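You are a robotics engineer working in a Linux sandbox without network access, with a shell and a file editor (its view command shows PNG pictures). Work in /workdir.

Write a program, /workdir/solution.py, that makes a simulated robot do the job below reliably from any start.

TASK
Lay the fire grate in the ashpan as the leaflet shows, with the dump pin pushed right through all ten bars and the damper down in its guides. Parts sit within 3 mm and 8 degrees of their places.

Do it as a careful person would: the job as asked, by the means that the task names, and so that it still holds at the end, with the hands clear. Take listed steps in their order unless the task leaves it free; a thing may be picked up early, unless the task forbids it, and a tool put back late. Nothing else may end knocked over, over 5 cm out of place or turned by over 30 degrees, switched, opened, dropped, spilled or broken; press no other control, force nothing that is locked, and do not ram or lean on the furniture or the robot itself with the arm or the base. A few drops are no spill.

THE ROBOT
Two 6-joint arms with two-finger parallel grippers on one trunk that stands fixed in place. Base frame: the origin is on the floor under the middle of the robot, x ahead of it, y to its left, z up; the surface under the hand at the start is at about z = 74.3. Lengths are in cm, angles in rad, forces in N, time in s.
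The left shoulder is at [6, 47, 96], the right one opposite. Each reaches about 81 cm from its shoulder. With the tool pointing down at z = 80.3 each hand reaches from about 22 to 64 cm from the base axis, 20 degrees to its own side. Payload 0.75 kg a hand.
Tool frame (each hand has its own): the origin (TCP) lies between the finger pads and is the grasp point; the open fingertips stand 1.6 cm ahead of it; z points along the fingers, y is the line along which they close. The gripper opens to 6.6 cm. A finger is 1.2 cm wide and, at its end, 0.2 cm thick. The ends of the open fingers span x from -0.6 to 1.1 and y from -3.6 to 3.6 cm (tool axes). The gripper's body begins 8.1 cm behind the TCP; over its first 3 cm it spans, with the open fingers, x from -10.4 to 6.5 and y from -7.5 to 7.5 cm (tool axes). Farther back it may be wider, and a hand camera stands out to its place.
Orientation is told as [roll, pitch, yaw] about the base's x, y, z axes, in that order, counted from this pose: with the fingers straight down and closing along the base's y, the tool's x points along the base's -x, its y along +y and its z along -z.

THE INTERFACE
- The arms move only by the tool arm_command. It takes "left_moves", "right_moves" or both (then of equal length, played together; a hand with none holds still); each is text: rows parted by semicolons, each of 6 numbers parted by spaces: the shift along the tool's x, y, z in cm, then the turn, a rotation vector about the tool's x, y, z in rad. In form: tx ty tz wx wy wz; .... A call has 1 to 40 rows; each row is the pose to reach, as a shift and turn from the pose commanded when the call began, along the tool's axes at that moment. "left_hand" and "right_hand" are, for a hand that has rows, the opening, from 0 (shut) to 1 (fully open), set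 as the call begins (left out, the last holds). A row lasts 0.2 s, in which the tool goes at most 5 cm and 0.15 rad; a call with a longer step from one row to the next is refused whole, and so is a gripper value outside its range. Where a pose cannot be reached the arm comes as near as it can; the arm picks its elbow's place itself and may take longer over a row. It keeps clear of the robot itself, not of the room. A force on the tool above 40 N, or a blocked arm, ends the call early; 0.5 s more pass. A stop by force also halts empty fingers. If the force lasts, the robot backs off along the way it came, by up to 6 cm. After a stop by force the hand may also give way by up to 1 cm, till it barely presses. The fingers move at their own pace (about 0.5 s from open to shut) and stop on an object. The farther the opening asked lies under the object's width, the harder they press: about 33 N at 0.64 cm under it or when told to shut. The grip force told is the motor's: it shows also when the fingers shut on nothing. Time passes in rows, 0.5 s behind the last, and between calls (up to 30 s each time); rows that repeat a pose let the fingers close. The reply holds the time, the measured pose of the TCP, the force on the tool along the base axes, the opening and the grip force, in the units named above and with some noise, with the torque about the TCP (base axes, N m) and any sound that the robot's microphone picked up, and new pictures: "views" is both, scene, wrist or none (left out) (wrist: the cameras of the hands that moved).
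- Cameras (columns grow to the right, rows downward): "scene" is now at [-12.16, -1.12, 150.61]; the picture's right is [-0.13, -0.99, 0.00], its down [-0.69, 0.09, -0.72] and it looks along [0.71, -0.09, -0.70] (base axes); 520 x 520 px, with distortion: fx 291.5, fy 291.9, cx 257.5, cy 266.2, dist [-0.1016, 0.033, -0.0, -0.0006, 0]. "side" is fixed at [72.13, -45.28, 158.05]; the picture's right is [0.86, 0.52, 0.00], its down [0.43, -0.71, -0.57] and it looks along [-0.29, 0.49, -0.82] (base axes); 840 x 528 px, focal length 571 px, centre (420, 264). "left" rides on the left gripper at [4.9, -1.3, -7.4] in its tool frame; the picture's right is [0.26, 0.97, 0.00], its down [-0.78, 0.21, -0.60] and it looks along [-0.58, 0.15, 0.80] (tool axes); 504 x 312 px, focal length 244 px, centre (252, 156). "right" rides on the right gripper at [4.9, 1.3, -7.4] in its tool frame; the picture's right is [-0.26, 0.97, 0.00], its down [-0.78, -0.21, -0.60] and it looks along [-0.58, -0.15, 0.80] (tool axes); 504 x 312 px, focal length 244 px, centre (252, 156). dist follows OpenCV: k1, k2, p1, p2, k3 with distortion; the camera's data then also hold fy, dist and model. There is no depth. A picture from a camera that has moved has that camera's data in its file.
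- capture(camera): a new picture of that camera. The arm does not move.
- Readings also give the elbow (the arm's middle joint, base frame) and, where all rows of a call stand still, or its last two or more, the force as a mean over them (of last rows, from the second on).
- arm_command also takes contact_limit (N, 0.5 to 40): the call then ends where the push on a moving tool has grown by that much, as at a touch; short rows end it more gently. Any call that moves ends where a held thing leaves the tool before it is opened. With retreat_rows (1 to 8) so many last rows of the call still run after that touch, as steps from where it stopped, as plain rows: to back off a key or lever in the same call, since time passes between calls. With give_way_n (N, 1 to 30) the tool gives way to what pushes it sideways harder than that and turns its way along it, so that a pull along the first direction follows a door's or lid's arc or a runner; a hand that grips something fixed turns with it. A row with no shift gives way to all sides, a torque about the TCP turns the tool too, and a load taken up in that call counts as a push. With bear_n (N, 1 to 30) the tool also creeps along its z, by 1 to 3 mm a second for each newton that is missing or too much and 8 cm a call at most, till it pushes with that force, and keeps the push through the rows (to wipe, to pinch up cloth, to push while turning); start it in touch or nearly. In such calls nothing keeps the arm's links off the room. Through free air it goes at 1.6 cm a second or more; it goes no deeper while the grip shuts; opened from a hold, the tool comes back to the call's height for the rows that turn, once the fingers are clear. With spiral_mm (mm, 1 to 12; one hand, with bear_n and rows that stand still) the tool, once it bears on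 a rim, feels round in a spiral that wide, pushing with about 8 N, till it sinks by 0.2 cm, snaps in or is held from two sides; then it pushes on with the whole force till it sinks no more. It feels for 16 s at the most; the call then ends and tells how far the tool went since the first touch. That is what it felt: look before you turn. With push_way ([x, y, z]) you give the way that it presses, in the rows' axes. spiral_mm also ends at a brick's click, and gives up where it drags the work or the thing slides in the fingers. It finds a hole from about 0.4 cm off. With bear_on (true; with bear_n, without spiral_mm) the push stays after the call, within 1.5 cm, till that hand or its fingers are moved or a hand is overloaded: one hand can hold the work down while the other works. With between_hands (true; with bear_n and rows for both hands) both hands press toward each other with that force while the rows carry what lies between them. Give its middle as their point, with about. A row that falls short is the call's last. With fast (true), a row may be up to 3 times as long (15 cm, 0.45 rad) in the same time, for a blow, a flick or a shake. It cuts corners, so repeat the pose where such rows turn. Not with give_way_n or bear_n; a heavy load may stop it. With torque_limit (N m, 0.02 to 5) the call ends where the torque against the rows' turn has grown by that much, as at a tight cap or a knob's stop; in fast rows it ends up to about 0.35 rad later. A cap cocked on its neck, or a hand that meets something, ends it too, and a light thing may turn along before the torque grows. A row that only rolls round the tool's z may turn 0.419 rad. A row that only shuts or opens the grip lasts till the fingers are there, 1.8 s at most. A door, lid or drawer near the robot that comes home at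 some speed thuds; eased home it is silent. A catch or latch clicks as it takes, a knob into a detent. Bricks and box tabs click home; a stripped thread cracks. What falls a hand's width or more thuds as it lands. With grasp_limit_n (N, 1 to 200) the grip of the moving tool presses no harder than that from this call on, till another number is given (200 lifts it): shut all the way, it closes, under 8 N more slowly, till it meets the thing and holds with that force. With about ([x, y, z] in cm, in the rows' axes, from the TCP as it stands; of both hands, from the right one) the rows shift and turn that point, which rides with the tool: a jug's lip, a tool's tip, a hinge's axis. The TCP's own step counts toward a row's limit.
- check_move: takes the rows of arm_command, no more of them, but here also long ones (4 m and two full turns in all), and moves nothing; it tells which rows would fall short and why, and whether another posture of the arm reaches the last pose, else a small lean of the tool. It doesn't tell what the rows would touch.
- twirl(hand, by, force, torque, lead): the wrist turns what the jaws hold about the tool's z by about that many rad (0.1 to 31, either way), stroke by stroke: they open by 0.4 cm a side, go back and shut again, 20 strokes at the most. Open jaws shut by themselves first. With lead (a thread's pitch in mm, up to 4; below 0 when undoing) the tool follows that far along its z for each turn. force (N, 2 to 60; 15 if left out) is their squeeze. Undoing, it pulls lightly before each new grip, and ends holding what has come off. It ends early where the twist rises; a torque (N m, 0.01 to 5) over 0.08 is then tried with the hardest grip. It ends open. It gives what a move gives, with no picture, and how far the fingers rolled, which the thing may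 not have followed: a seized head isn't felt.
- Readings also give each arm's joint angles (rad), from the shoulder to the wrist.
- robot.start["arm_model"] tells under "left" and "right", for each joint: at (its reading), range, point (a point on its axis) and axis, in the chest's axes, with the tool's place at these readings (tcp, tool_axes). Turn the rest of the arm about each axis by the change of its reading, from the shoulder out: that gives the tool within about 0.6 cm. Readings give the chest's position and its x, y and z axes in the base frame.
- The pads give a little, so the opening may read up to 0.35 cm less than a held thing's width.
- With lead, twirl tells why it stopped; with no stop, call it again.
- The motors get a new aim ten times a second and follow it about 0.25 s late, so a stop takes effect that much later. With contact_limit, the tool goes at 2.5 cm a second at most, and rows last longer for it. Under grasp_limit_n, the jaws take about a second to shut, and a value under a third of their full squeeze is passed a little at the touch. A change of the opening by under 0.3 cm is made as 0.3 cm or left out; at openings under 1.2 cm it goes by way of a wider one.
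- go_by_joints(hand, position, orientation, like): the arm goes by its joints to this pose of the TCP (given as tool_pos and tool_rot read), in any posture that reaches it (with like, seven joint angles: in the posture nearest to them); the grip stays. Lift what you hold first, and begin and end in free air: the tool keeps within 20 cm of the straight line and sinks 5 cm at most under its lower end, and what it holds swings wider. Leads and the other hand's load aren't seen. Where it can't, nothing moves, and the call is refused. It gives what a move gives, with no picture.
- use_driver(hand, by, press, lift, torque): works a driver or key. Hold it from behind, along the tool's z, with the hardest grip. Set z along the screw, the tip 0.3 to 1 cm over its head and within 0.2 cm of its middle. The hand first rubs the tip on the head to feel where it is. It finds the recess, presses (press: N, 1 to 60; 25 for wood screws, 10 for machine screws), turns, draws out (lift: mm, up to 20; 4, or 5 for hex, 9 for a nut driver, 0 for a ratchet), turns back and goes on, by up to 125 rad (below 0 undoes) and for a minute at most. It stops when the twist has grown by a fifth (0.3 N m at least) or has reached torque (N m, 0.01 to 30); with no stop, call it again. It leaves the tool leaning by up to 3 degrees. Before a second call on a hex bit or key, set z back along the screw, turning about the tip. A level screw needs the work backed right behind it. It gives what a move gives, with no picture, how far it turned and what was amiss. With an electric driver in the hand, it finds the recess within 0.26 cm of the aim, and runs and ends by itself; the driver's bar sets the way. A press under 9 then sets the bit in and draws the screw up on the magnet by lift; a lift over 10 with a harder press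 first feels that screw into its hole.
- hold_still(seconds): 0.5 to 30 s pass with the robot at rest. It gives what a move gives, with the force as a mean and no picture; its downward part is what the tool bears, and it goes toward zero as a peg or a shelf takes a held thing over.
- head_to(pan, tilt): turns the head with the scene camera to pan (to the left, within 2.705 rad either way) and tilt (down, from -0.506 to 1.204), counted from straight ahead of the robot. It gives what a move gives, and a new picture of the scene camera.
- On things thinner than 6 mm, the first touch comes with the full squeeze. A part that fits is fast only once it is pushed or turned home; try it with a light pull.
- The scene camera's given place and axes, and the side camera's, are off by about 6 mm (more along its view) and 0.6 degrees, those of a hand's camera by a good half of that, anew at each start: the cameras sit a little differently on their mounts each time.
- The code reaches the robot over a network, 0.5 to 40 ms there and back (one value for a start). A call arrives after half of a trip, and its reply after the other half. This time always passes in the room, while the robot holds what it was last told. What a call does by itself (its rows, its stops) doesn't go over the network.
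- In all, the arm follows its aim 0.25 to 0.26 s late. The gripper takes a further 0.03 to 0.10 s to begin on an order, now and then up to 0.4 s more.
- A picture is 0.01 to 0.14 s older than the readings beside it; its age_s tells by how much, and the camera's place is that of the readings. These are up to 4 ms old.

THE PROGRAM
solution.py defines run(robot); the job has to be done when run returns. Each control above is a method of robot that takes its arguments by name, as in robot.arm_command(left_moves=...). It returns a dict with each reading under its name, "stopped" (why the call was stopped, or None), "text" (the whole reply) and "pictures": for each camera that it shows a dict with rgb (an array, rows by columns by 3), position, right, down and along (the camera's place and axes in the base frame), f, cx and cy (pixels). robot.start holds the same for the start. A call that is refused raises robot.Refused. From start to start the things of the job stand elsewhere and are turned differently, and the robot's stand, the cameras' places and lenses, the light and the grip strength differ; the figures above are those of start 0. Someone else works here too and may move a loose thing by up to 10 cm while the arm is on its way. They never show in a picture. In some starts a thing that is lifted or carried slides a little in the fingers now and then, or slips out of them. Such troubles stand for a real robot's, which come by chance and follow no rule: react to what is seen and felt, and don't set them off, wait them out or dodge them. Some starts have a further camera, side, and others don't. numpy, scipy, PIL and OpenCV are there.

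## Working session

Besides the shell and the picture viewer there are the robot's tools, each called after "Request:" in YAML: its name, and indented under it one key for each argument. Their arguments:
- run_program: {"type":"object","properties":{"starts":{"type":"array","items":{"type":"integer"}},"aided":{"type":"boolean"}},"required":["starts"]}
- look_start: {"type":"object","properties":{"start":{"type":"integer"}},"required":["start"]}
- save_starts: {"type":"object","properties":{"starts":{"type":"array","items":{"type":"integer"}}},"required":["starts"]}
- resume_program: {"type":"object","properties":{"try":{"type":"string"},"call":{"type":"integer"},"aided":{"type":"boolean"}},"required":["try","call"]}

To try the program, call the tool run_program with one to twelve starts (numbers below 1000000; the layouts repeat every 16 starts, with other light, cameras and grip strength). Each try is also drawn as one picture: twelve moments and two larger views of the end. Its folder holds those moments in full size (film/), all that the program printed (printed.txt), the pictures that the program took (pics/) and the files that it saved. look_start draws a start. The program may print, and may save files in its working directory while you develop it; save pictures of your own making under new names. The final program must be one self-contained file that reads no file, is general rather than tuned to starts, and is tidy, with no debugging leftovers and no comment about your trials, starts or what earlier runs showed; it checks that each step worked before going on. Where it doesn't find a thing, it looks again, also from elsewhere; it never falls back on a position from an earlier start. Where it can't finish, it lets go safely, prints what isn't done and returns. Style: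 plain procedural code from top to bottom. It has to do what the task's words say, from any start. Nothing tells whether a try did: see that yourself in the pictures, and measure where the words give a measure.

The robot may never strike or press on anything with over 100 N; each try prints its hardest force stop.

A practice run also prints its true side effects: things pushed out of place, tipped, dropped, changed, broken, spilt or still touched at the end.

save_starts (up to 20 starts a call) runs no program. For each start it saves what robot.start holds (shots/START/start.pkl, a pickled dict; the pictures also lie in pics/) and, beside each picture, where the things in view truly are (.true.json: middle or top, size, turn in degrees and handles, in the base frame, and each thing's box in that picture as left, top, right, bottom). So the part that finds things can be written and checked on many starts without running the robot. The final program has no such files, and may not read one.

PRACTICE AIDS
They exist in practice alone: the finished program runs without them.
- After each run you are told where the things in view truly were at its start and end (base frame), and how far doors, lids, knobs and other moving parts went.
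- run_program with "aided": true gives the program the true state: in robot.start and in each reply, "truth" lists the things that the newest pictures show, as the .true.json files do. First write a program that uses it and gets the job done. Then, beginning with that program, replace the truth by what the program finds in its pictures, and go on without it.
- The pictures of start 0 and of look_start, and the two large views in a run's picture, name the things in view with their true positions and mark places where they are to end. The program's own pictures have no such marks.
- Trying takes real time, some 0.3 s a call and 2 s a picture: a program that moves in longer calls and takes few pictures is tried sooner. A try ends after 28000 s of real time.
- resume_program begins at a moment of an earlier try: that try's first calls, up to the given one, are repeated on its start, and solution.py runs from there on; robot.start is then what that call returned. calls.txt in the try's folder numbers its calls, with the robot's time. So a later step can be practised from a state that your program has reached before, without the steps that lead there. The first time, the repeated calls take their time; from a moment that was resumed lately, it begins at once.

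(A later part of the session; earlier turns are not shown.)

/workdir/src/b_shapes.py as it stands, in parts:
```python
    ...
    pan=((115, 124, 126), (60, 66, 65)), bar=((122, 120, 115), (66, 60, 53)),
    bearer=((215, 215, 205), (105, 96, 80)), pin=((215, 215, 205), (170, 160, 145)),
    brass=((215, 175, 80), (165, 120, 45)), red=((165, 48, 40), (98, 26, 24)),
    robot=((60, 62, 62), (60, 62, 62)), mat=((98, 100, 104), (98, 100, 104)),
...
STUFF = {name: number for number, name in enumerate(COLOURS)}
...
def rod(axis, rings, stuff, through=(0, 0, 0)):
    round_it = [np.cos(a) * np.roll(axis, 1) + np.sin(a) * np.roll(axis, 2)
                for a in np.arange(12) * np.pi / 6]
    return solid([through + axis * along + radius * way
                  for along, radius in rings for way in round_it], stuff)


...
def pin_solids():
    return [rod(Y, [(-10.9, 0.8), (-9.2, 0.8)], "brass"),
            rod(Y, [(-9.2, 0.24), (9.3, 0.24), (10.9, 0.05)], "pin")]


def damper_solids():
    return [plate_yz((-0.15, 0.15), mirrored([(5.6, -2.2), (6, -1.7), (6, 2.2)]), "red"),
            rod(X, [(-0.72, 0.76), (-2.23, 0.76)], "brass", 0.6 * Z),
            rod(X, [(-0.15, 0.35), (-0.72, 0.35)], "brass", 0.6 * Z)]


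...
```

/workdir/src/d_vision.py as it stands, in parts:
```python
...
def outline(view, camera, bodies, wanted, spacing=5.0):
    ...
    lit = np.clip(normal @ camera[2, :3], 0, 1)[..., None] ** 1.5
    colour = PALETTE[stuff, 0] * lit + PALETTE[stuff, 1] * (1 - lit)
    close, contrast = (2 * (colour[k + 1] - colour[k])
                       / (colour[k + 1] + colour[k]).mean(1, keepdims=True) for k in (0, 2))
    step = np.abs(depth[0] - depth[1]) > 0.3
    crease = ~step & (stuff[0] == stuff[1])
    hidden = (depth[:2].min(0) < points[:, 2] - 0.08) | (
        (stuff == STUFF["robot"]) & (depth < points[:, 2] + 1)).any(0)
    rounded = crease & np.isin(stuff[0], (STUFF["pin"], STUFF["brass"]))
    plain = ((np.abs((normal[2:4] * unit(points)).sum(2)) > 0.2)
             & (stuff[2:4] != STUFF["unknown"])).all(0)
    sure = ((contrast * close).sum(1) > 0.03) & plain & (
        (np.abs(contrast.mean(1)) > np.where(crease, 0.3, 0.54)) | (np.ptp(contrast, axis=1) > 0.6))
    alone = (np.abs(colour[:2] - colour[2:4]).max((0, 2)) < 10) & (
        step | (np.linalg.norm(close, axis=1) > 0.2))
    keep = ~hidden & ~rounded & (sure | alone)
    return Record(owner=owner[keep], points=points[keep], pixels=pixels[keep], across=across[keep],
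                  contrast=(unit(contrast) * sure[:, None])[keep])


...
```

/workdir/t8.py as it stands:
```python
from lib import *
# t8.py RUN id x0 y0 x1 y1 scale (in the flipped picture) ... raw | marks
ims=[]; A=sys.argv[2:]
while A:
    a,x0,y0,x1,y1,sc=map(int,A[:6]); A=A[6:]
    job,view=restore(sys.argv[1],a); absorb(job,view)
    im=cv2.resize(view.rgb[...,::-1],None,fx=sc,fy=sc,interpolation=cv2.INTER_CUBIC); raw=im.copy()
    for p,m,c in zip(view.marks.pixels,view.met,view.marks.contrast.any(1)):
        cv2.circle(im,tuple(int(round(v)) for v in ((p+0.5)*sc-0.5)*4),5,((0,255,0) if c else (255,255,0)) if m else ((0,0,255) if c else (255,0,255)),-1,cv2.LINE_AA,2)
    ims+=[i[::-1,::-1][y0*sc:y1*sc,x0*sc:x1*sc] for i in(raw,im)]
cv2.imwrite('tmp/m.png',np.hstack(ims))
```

View /workdir/tmp/m.png

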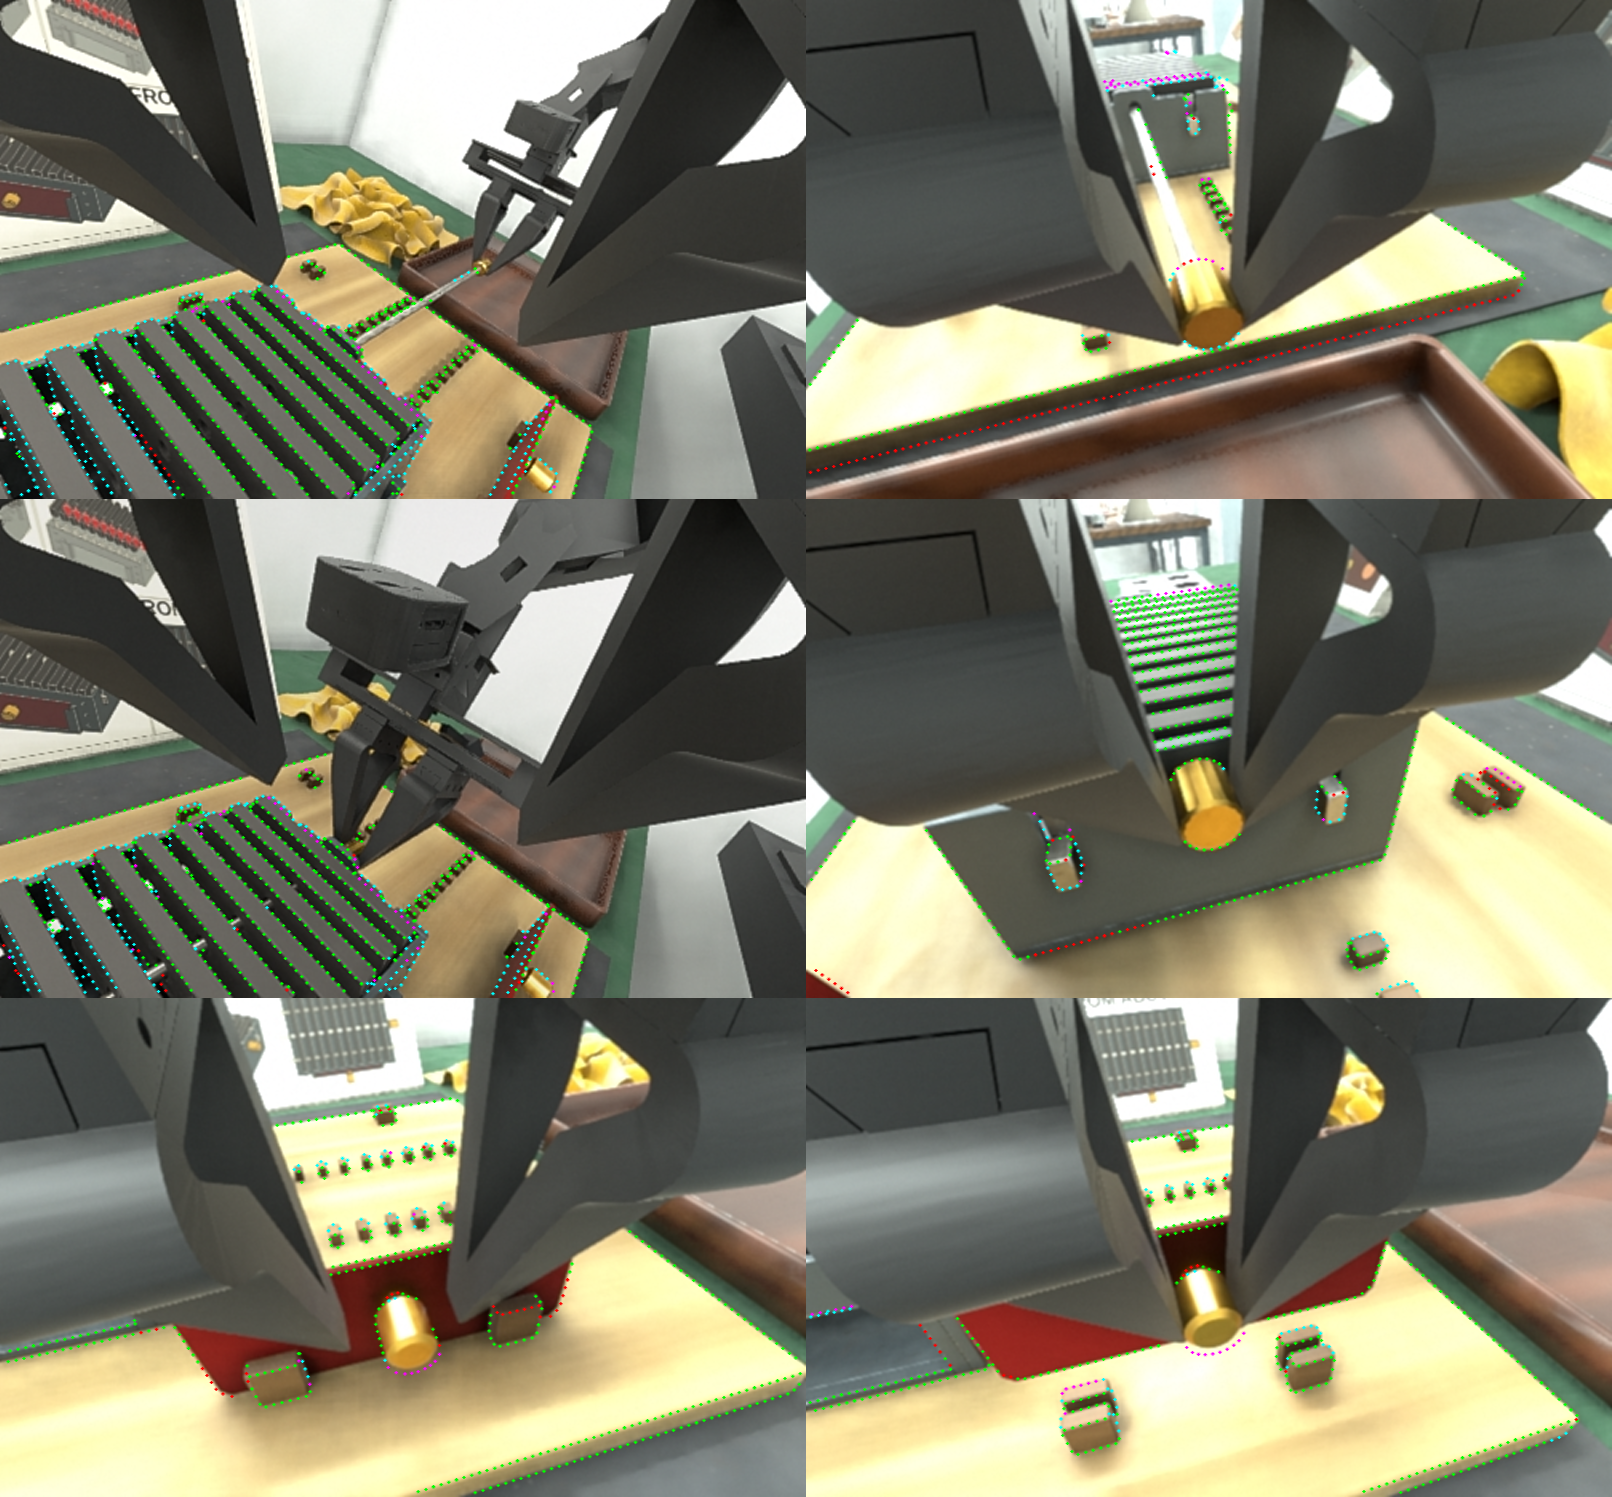

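```bash
cd /workdir && python - <<'E'
s=open('src/b_shapes.py').read()
s=s.replace("pin=((215, 215, 205), (170, 160, 145))","pin=((200, 200, 192), (200, 200, 192))").replace("brass=((215, 175, 80), (165, 120, 45))","brass=((195, 150, 55), (195, 150, 55))")
s=s.replace("""            rod(X, [(-0.72, 0.76), (-2.23, 0.76)], "brass", 0.6 * Z),
            rod(X, [(-0.15, 0.35), (-0.72, 0.35)], "brass", 0.6 * Z)]""","""            rod(X, [(-0.15, 0.7), (-2.25, 0.7)], "brass", 0.6 * Z)]""")
open('src/b_shapes.py','w').write(s)
s=open('src/d_vision.py').read()
s=s.replace("""    rounded = crease & np.isin(stuff[0], (STUFF["pin"], STUFF["brass"]))
""","").replace("~hidden & ~rounded & (sure","~hidden & (sure")
open('src/d_vision.py','w').write(s)
E
python t8.py 016_start13 40 100 150 380 260 3; cp tmp/m.png tmp/m1.png; python t8.py 016_start13 41 90 130 370 250 3;  cp tmp/m.png tmp/m2.png; python t8.py 016_start13 39 110 120 390 230 3; cp tmp/m.png tmp/m3.png;  python t8.py 016_start13 9 200 140 340 230 6; python -c "
import cv2,numpy as np
cv2.imwrite('tmp/m.png',np.vstack([cv2.imread('tmp/m%s.png'%k) for k in ('3','1','2','')]))"
```

```text
(no output)
```

View /workdir/tmp/m.png

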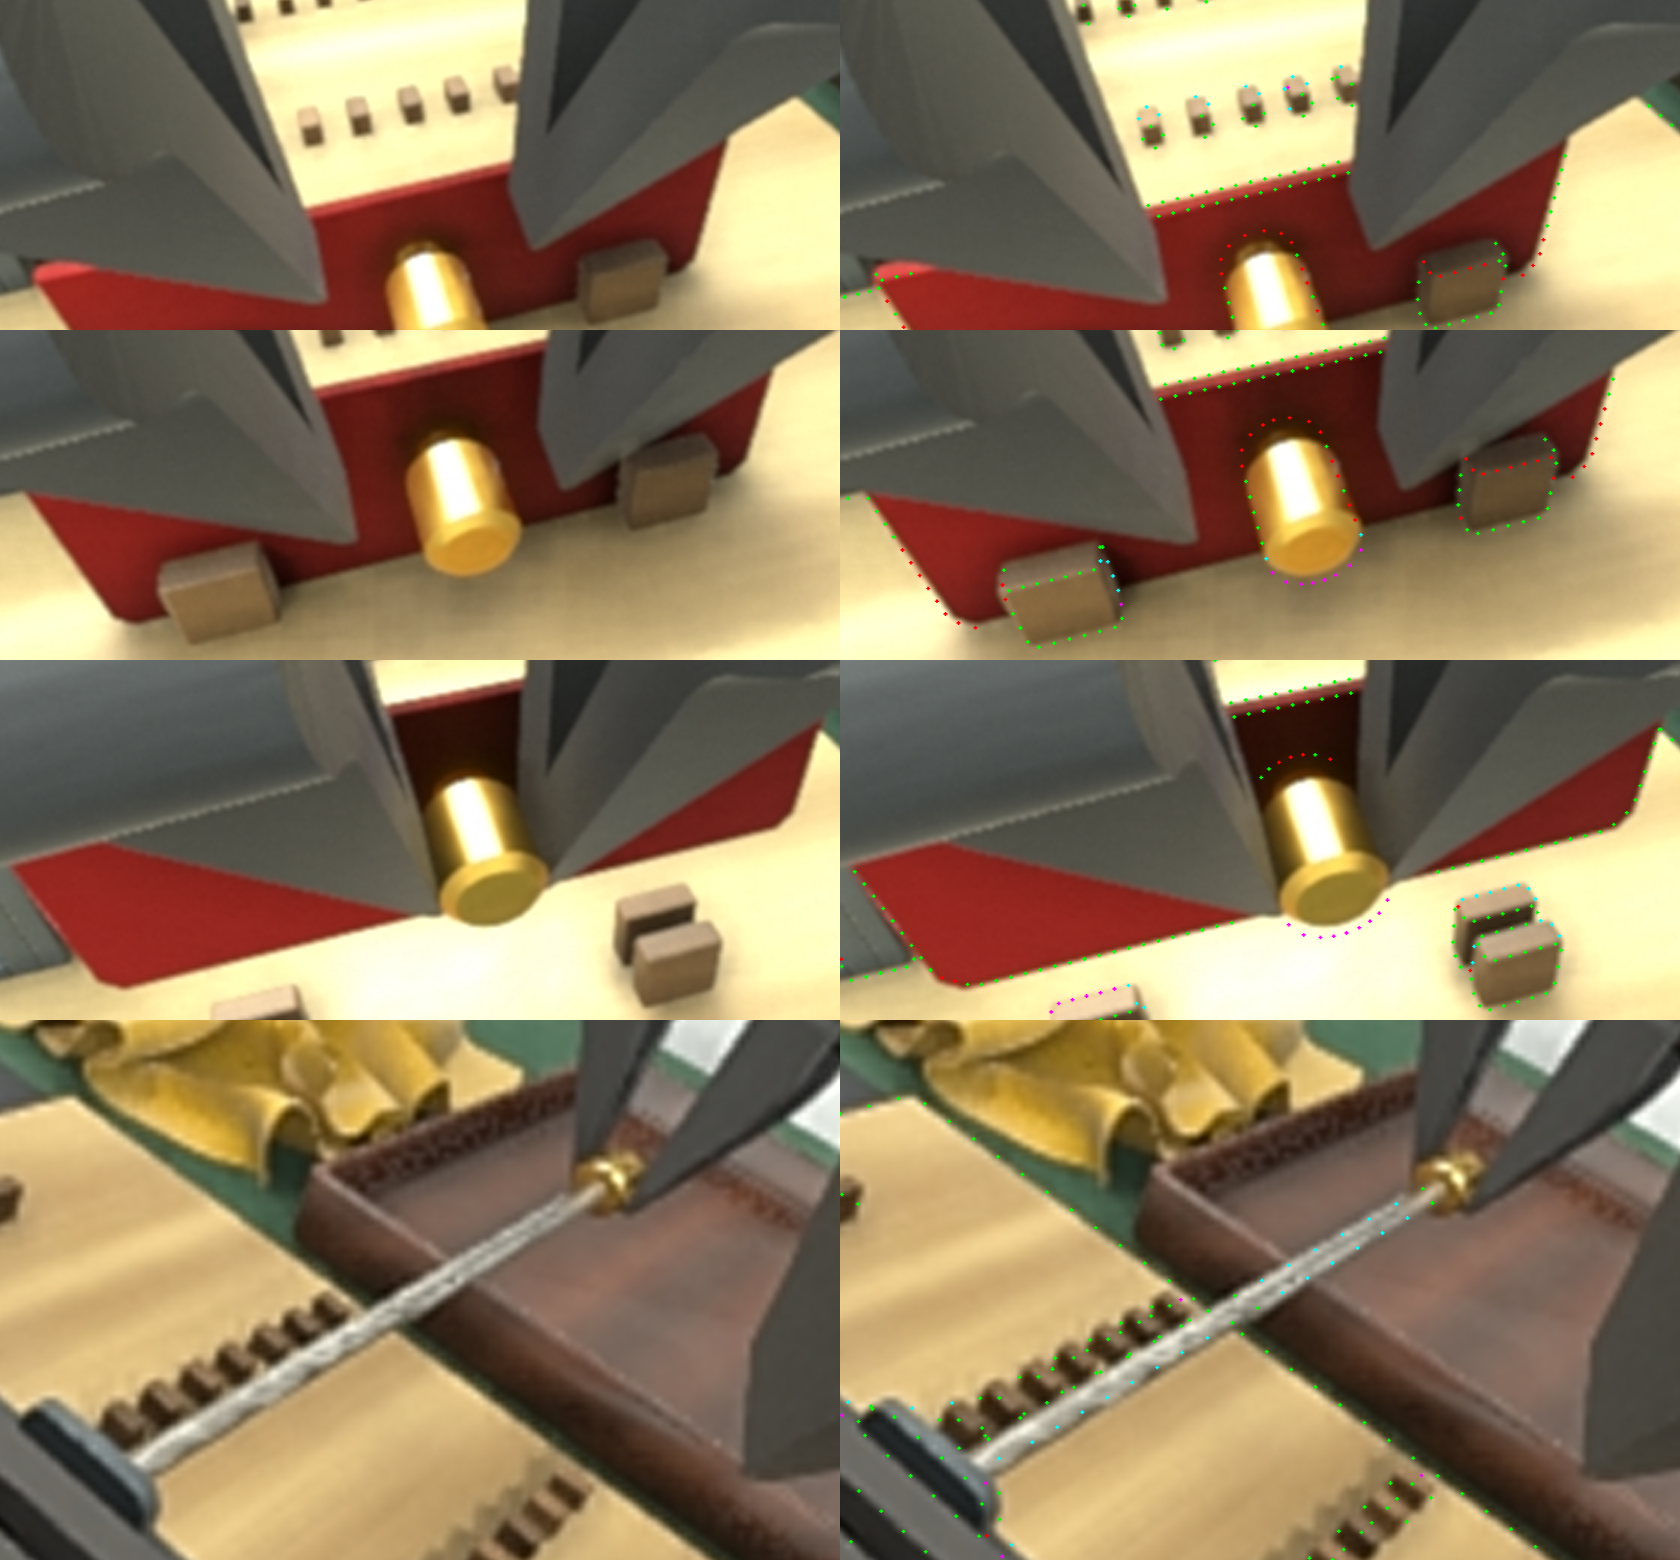

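```bash
cd /workdir && python - <<'E'
s=open('src/b_shapes.py').read()
s=s.replace("""            rod(X, [(-0.15, 0.7), (-2.25, 0.7)], "brass", 0.6 * Z)]""","""            rod(X, [(-0.7, 0.7), (-2.05, 0.7), (-2.25, 0.5)], "brass", 0.6 * Z),
            rod(X, [(-0.15, 0.35), (-0.7, 0.35)], "brass", 0.6 * Z)]""")
s=s.replace("[(-10.9, 0.8), (-9.2, 0.8)]","[(-10.9, 0.6), (-10.7, 0.8), (-9.2, 0.8)]")
open('src/b_shapes.py','w').write(s)
E
python t8.py 016_start13 40 100 150 380 260 3; cp tmp/m.png tmp/m1.png; python t8.py 016_start13 41 90 130 370 250 3;  cp tmp/m.png tmp/m2.png; python t8.py 016_start13 38 190 110 330 230 6; cp tmp/m.png tmp/m3.png;  python -c "
import cv2,numpy as np
cv2.imwrite('tmp/m.png',np.vstack([cv2.imread('tmp/m%s.png'%k) for k in ('3','1','2')]))"
```

```text
(no output)
```

View /workdir/tmp/m.png

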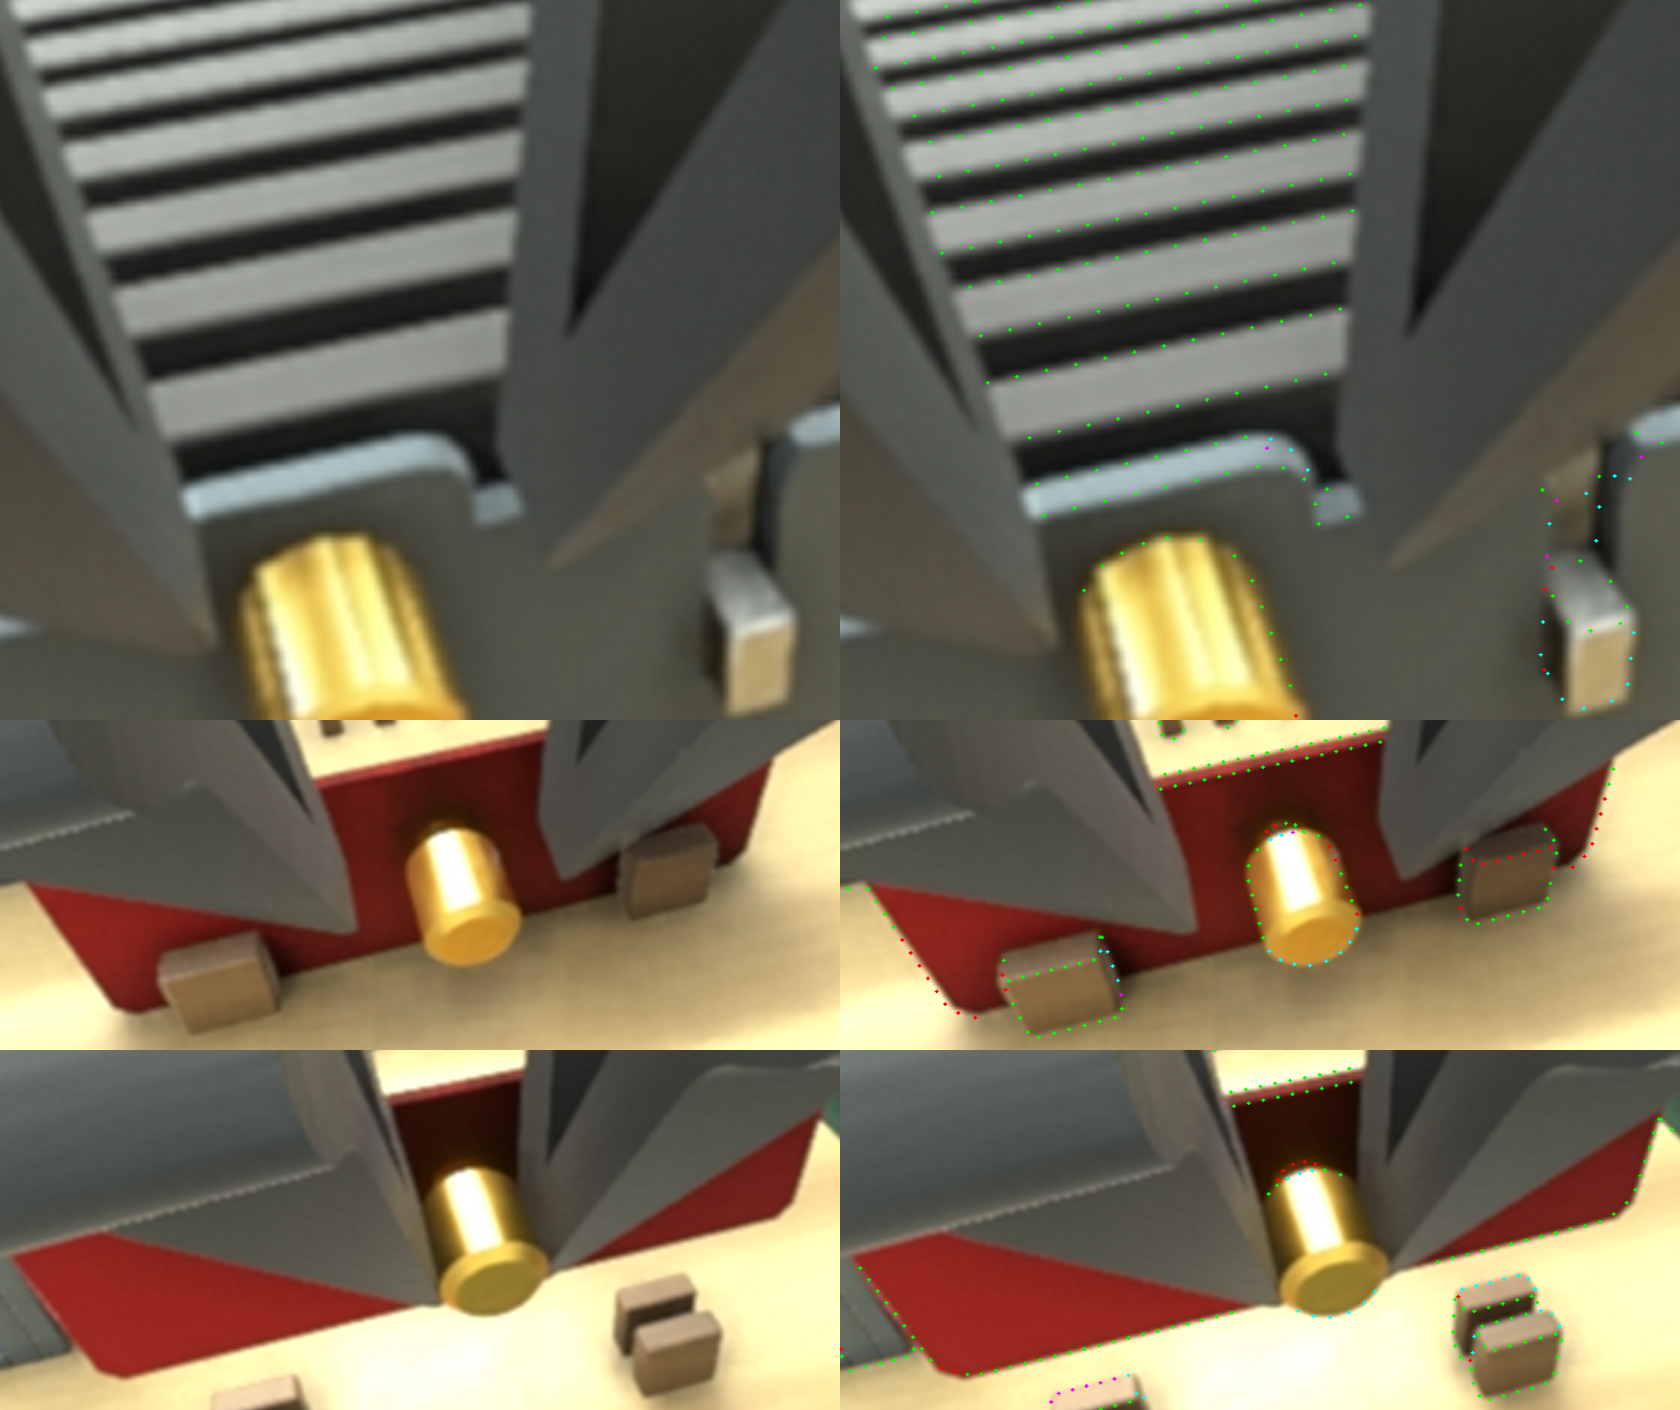

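```bash
cd /workdir && ls && wc -l src/*.py && cat build.sh && cat src/a_math.py src/b_shapes.py
```

```text
build.sh
crop.py
dev1.py
dev10.py
dev2.py
dev3.py
dev4.py
dev5.py
dev6.py
dev7.py
dev8.py
dev9.py
dev_math.py
devfit.py
devmodel.py
devtail.py
kin.py
lib.py
mont.py
mont2.py
pics
prog2.py
prog3.py
prog4.py
prog5.py
resume.py
rp.py
runs
shots
solution.py
src
start0
sv.py
t1.py
t2.py
t3.py
t4.py
t5.py
t6.py
t7.py
t8.py
t9.py
ta.py
tmp
up.py
v4
   75 src/a_math.py
  163 src/b_shapes.py
  213 src/c_arms.py
  366 src/d_vision.py
   71 src/e_setup.py
  147 src/f_clear.py
  194 src/g_grips.py
  192 src/h_skills.py
   38 src/z_run.py
 1459 total
#!/bin/sh
cd /workdir; cat src/*.py > solution.py
[ "$1" = final ] || cat devtail.py >> solution.py
python -c "import ast;ast.parse(open('solution.py').read())"
"""Lay the fire grate: two bearers, ten bars, the dump pin and the damper.

Every part has a model of convex solids. The hand cameras fit the models' edges to their
pictures, and one Kalman filter keeps the parts' places and the arms' errors. Places are told
in the kit's frame: from the middle of the board's top, x away from the robot, y left, z up.
"""
from itertools import product
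from types import SimpleNamespace as Record

import cv2
import numpy as np
from scipy.linalg import block_diag
from scipy.spatial import ConvexHull
from scipy.spatial.transform import Rotation

# ---------------------------------------------------------------- poses (4 x 4, cm and rad)

X, Y, Z = np.eye(3)
BOTH = (-1, 1)


def turn(vector):
    return cv2.Rodrigues(np.array(vector, float))[0]


def turn_of(matrix):
    return Rotation.from_matrix(matrix).as_rotvec()


def pose(place=(0, 0, 0), axes=np.eye(3)):
    result = np.eye(4)
    result[:3, :3], result[:3, 3] = axes, place
    return result


def turned(vector):
    return pose(axes=turn(vector))


def inverse(a):
    return pose(-a[:3, :3].T @ a[:3, 3], a[:3, :3].T)


def apply(a, points):
    return np.asarray(points, float) @ a[:3, :3].T + a[:3, 3]


def nudged(a, step):
    """The pose shifted, and turned about its own origin, along the outer axes."""
    return pose(a[:3, 3] + step[:3], turn(step[3:]) @ a[:3, :3])


def between(a, b):
    """The step that nudges pose a to pose b."""
    return np.r_[b[:3, 3] - a[:3, 3], turn_of(b[:3, :3] @ a[:3, :3].T)]


def raised(a, height):
    return pose(Z * height) @ a


def unit(v):
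    return v / np.maximum(np.linalg.norm(v, axis=-1, keepdims=True), 1e-9)


def twists(point, axes=np.eye(3)):
    """What shifts along these axes, and turns about them through the point, do at the origin."""
    return np.block([[axes, np.cross(point, axes.T).T], [np.zeros((3, 3)), axes]])


def spread(shift, angle):
    """The covariance of a nudge with these standard deviations."""
    return np.diag(np.r_[np.ones(3) * shift, np.ones(3) * angle] ** 2)


# ---------------------------------------------------------------- shapes

# Rough colours of upward and of upright faces. They only tell which way an edge's contrast goes.
COLOURS = dict(
    board=((215, 185, 138), (130, 105, 70)), holder=((128, 104, 80), (76, 57, 38)),
    pan=((115, 124, 126), (60, 66, 65)), bar=((122, 120, 115), (66, 60, 53)),
    bearer=((215, 215, 205), (105, 96, 80)), pin=((200, 200, 192), (200, 200, 192)),
    brass=((195, 150, 55), (195, 150, 55)), red=((165, 48, 40), (98, 26, 24)),
    robot=((60, 62, 62), (60, 62, 62)), mat=((98, 100, 104), (98, 100, 104)),
    table=((80, 118, 90), (80, 118, 90)), unknown=((115, 118, 115), (115, 118, 115)))
STUFF = {name: number for number, name in enumerate(COLOURS)}
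PALETTE = np.array(list(COLOURS.values()), float)


def solid(points, stuff):
    """The convex hull of the points. An edge is its two ends and its two faces' normals."""
    hull = ConvexHull(np.array(points, float))
    corners = hull.points[hull.vertices]
    planes = hull.equations[np.unique(hull.equations.round(3) + 0.0, axis=0, return_index=True)[1]]
    on = np.abs(corners @ planes[:, :3].T + planes[:, 3]) < 2e-3
    edges = [(corners[i], corners[j], *planes[on[i] & on[j], :3][:2])
             for i in range(len(corners)) for j in range(i) if (on[i] & on[j]).sum() >= 2]
    return Record(corners=corners, planes=planes, edges=np.array(edges), stuff=STUFF[stuff])


def box(xs, ys, zs, stuff):
    return solid(list(product(xs, ys, zs)), stuff)


def plate_yz(xs, outline, stuff):
    return solid([(x, y, z) for x in xs for y, z in outline], stuff)


def plate_xz(ys, outline, stuff):
    return solid([(x, y, z) for y in ys for x, z in outline], stuff)


def mirrored(outline, middle=0.0):
    return [(middle + side * across, up) for side in BOTH for across, up in outline]


def rod(axis, rings, stuff, through=(0, 0, 0)):
    round_it = [np.cos(a) * np.roll(axis, 1) + np.sin(a) * np.roll(axis, 2)
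                for a in np.arange(12) * np.pi / 6]
    return solid([through + axis * along + radius * way
                  for along, radius in rings for way in round_it], stuff)


def shape_of(solids, spacing=0.4):
    def stacked(arrays):
        most = max(map(len, arrays))
        return np.array([np.vstack([a, np.repeat(a[:1], most - len(a), 0)]) for a in arrays])

    edges = np.vstack([s.edges for s in solids])
    corners = stacked([s.corners for s in solids])
    dots = np.vstack([np.linspace(a, b, 2 + int(np.linalg.norm(b - a) / spacing))
                      for a, b in edges[:, :2]])
    return Record(planes=stacked([s.planes for s in solids]), corners=corners, edges=edges,
                  low=corners.min(1), high=corners.max(1), dots=np.unique(dots.round(3), axis=0),
                  middle=(dots.max(0) + dots.min(0)) / 2, half=(dots.max(0) - dots.min(0)) / 2,
                  stuff=np.array([s.stuff for s in solids]))


NOTCH_PITCH = 1.66
BAR_HOLDERS = [side * (12.8 + 2.9 * k) for side in BOTH for k in range(5)]


def board_solids():
    solids = [box((-16, 16), (-27, 27), (-1.2, 0), "board")]
    for end, side in product(BOTH, BOTH):
        solids += [box((3.52 * end, 4.48 * end), (y + 0.46 * side, y + 1.02 * side), (0, 0.76),
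                       "holder") for y in BAR_HOLDERS]
        solids += [box((12.5 + 0.33 * side, 12.5 + 0.87 * side), (y + 5.24 * end, y + 6.76 * end),
                       (0, 1.08), "holder") for y in (-13.5, 13.5)]
        solids.append(box((-11.55 + 0.19 * side, -11.55 + 0.77 * side),
                          (-15 + 3.23 * end, -15 + 4.77 * end), (0, 1.6), "holder"))
        solids.append(box((-12.6 + 0.34 * side, -12.6 + 0.95 * side),
                          (12.75 + 5.68 * end, 12.75 + 6.82 * end), (0, 2), "holder"))
    return solids + [box((-12.94, -12.26), (y - 0.57, y + 0.57), (0, 1.45), "holder")
                     for y in (6.5, 19)]


def pan_solids():
    solids = [box((-6.75, 6.75), (-9, 9), (0, 0.5), "pan"),
              box((-7.5, -6.75), (-6.08, 6.08), (0, 0.5), "pan"),
              box((6.36, 6.75), (-8.6, 8.6), (0.5, 6.18), "pan"),
              box((-6.75, -6.36), (-8.6, 8.6), (4.05, 6.18), "pan")]
    for end in BOTH:
        wall = (8.6 * end, 9 * end)
        solids += [box((-6.75, -6.36), (5.3 * end, 8.6 * end), (0.5, 4.05), "pan"),
                   box((-6.75, 6.75), wall, (0.5, 3.45), "pan"),
                   plate_xz(wall, mirrored([(3.64, 3.45), (3.64, 5.7), (3.46, 6.18)]), "pan"),
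                   plate_xz(wall, mirrored([(1.4, 6.18), (1.4, 6.65), (1.05, 7)]), "pan"),
                   box((-7.5, -6.75), (6.08 * end, 6.6 * end), (0, 4.35), "pan"),
                   box((-7.5, -7.2), (5.42 * end, 6.08 * end), (0.5, 4), "pan")]
        corner = [(4.38, 3.45), (4.38, 5.7), (4.56, 6.18), (6.75, 6.18), (6.75, 3.45)]
        solids += [plate_xz(wall, [(side * x, z) for x, z in corner], "pan") for side in BOTH]
    return solids


def bearer_solids():
    faces = (-0.3, 0.3)
    tooth = [(0.35, 0.5), (0.35, 1.4), (0.14, 1.9)]
    return [plate_yz(faces, mirrored([(8.08, -1.9), (8.48, -1.18), (8.48, -0.6)]), "bearer"),
            box(faces, (-9.5, 9.5), (-0.6, 0.5), "bearer"),
            *[plate_yz(faces, mirrored(tooth, k * NOTCH_PITCH), "bearer") for k in range(-5, 6)]]


def bar_solids():
    return [solid([(x, side * (0.37 + z / 15), z) for side in BOTH
                   for x, z in mirrored([(5.68, -1.2), (6.2, -0.36), (6.2, 1.2)])], "bar")]


def pin_solids():
    return [rod(Y, [(-10.9, 0.6), (-10.7, 0.8), (-9.2, 0.8)], "brass"),
            rod(Y, [(-9.2, 0.24), (9.3, 0.24), (10.9, 0.05)], "pin")]


def damper_solids():
    return [plate_yz((-0.15, 0.15), mirrored([(5.6, -2.2), (6, -1.7), (6, 2.2)]), "red"),
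            rod(X, [(-0.7, 0.7), (-2.05, 0.7), (-2.25, 0.5)], "brass", 0.6 * Z),
            rod(X, [(-0.15, 0.35), (-0.7, 0.35)], "brass", 0.6 * Z)]


def finger_solids():
    """The finger on the tool's +y, shut."""
    def section(x, z):
        return [(x, 0.107 * (1.6 - z), z), (x, min(0.167 + 0.445 * (1.6 - z), 2.6), z)]

    wedge = [(x, 1.6 - d) for d in (0, 5.47, 6.9) for x in (0.78 + 0.2 * d, -0.22 - 0.369 * d)]
    root = [(1.8, -3.48), (2.58, -4.45), (2.73, -5.05), (2.1, -6.05), (2.1, -8), (-2, -8),
            (-2.75, -5.3)]
    return [solid([p for x, z in outline for p in section(x, z)], "robot")
            for outline in (wedge, root)]


def hand_solids(side):
    """Rail, wrist, hand camera and the block opposite it, with a little to spare."""
    return [box((-2.7, 2.9), (-7.9, 7.9), (-10.9, -7.8), "robot"),
            box((-3.6, 3.6), (-3.6, 3.6), (-23, -10.9), "robot"),
            plate_xz((0.2 * side, 2.4 * side), [(2.9, -9.2), (2.9, -8.0), (5.4, -7.45), (6.8, -8.2),
                                                (5.8, -9.6)], "robot"),
            plate_xz((-2.5, 2.5), [(-3.6, -11.5), (-9.4, -9.9), (-10.8, -10.8), (-10.8, -12.6),
                                   (-7.4, -14.9), (-3.6, -13.8)], "robot")]


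SHAPES = dict(board=shape_of(board_solids()), pan=shape_of(pan_solids()),
              bearer=shape_of(bearer_solids()), bar=shape_of(bar_solids()),
              pin=shape_of(pin_solids()), damper=shape_of(damper_solids()))
GROUND = shape_of([box((-17.5, 22), (-28, 28), (-1.5, -1.21), "mat"),
                   box((-19.5, 24), (-31, 31), (-4, -1.5), "table")], 1.0)
# Room that is left to what stands round the board, and to the robot's own stand.
SURROUNDINGS = shape_of([box((-19, 24), (30.3, 60), (-2, 6), "unknown"),
                         box((-19, 24), (-60, -29.5), (-2, 2), "unknown"),
                         box((23, 40), (-60, 60), (-2, 30), "unknown")], 2.0)
STAND = shape_of([box((-20, 18), (-62, 62), (60, 83), "robot")], 2.0)
FINGERS = {side: shape_of([solid(s.corners * (1, side, 1), "robot") for s in finger_solids()])
           for side in BOTH}
HANDS = {side: shape_of(hand_solids(side), 1.0) for side in BOTH}
FOREARM = shape_of([box((-3.5, 3.5), (-3.5, 3.5), (-30, 2), "robot")], 2.0)
TIP = np.array([0.28, 0, 1.6])  # the middle of the fingertips in the tool's frame
```

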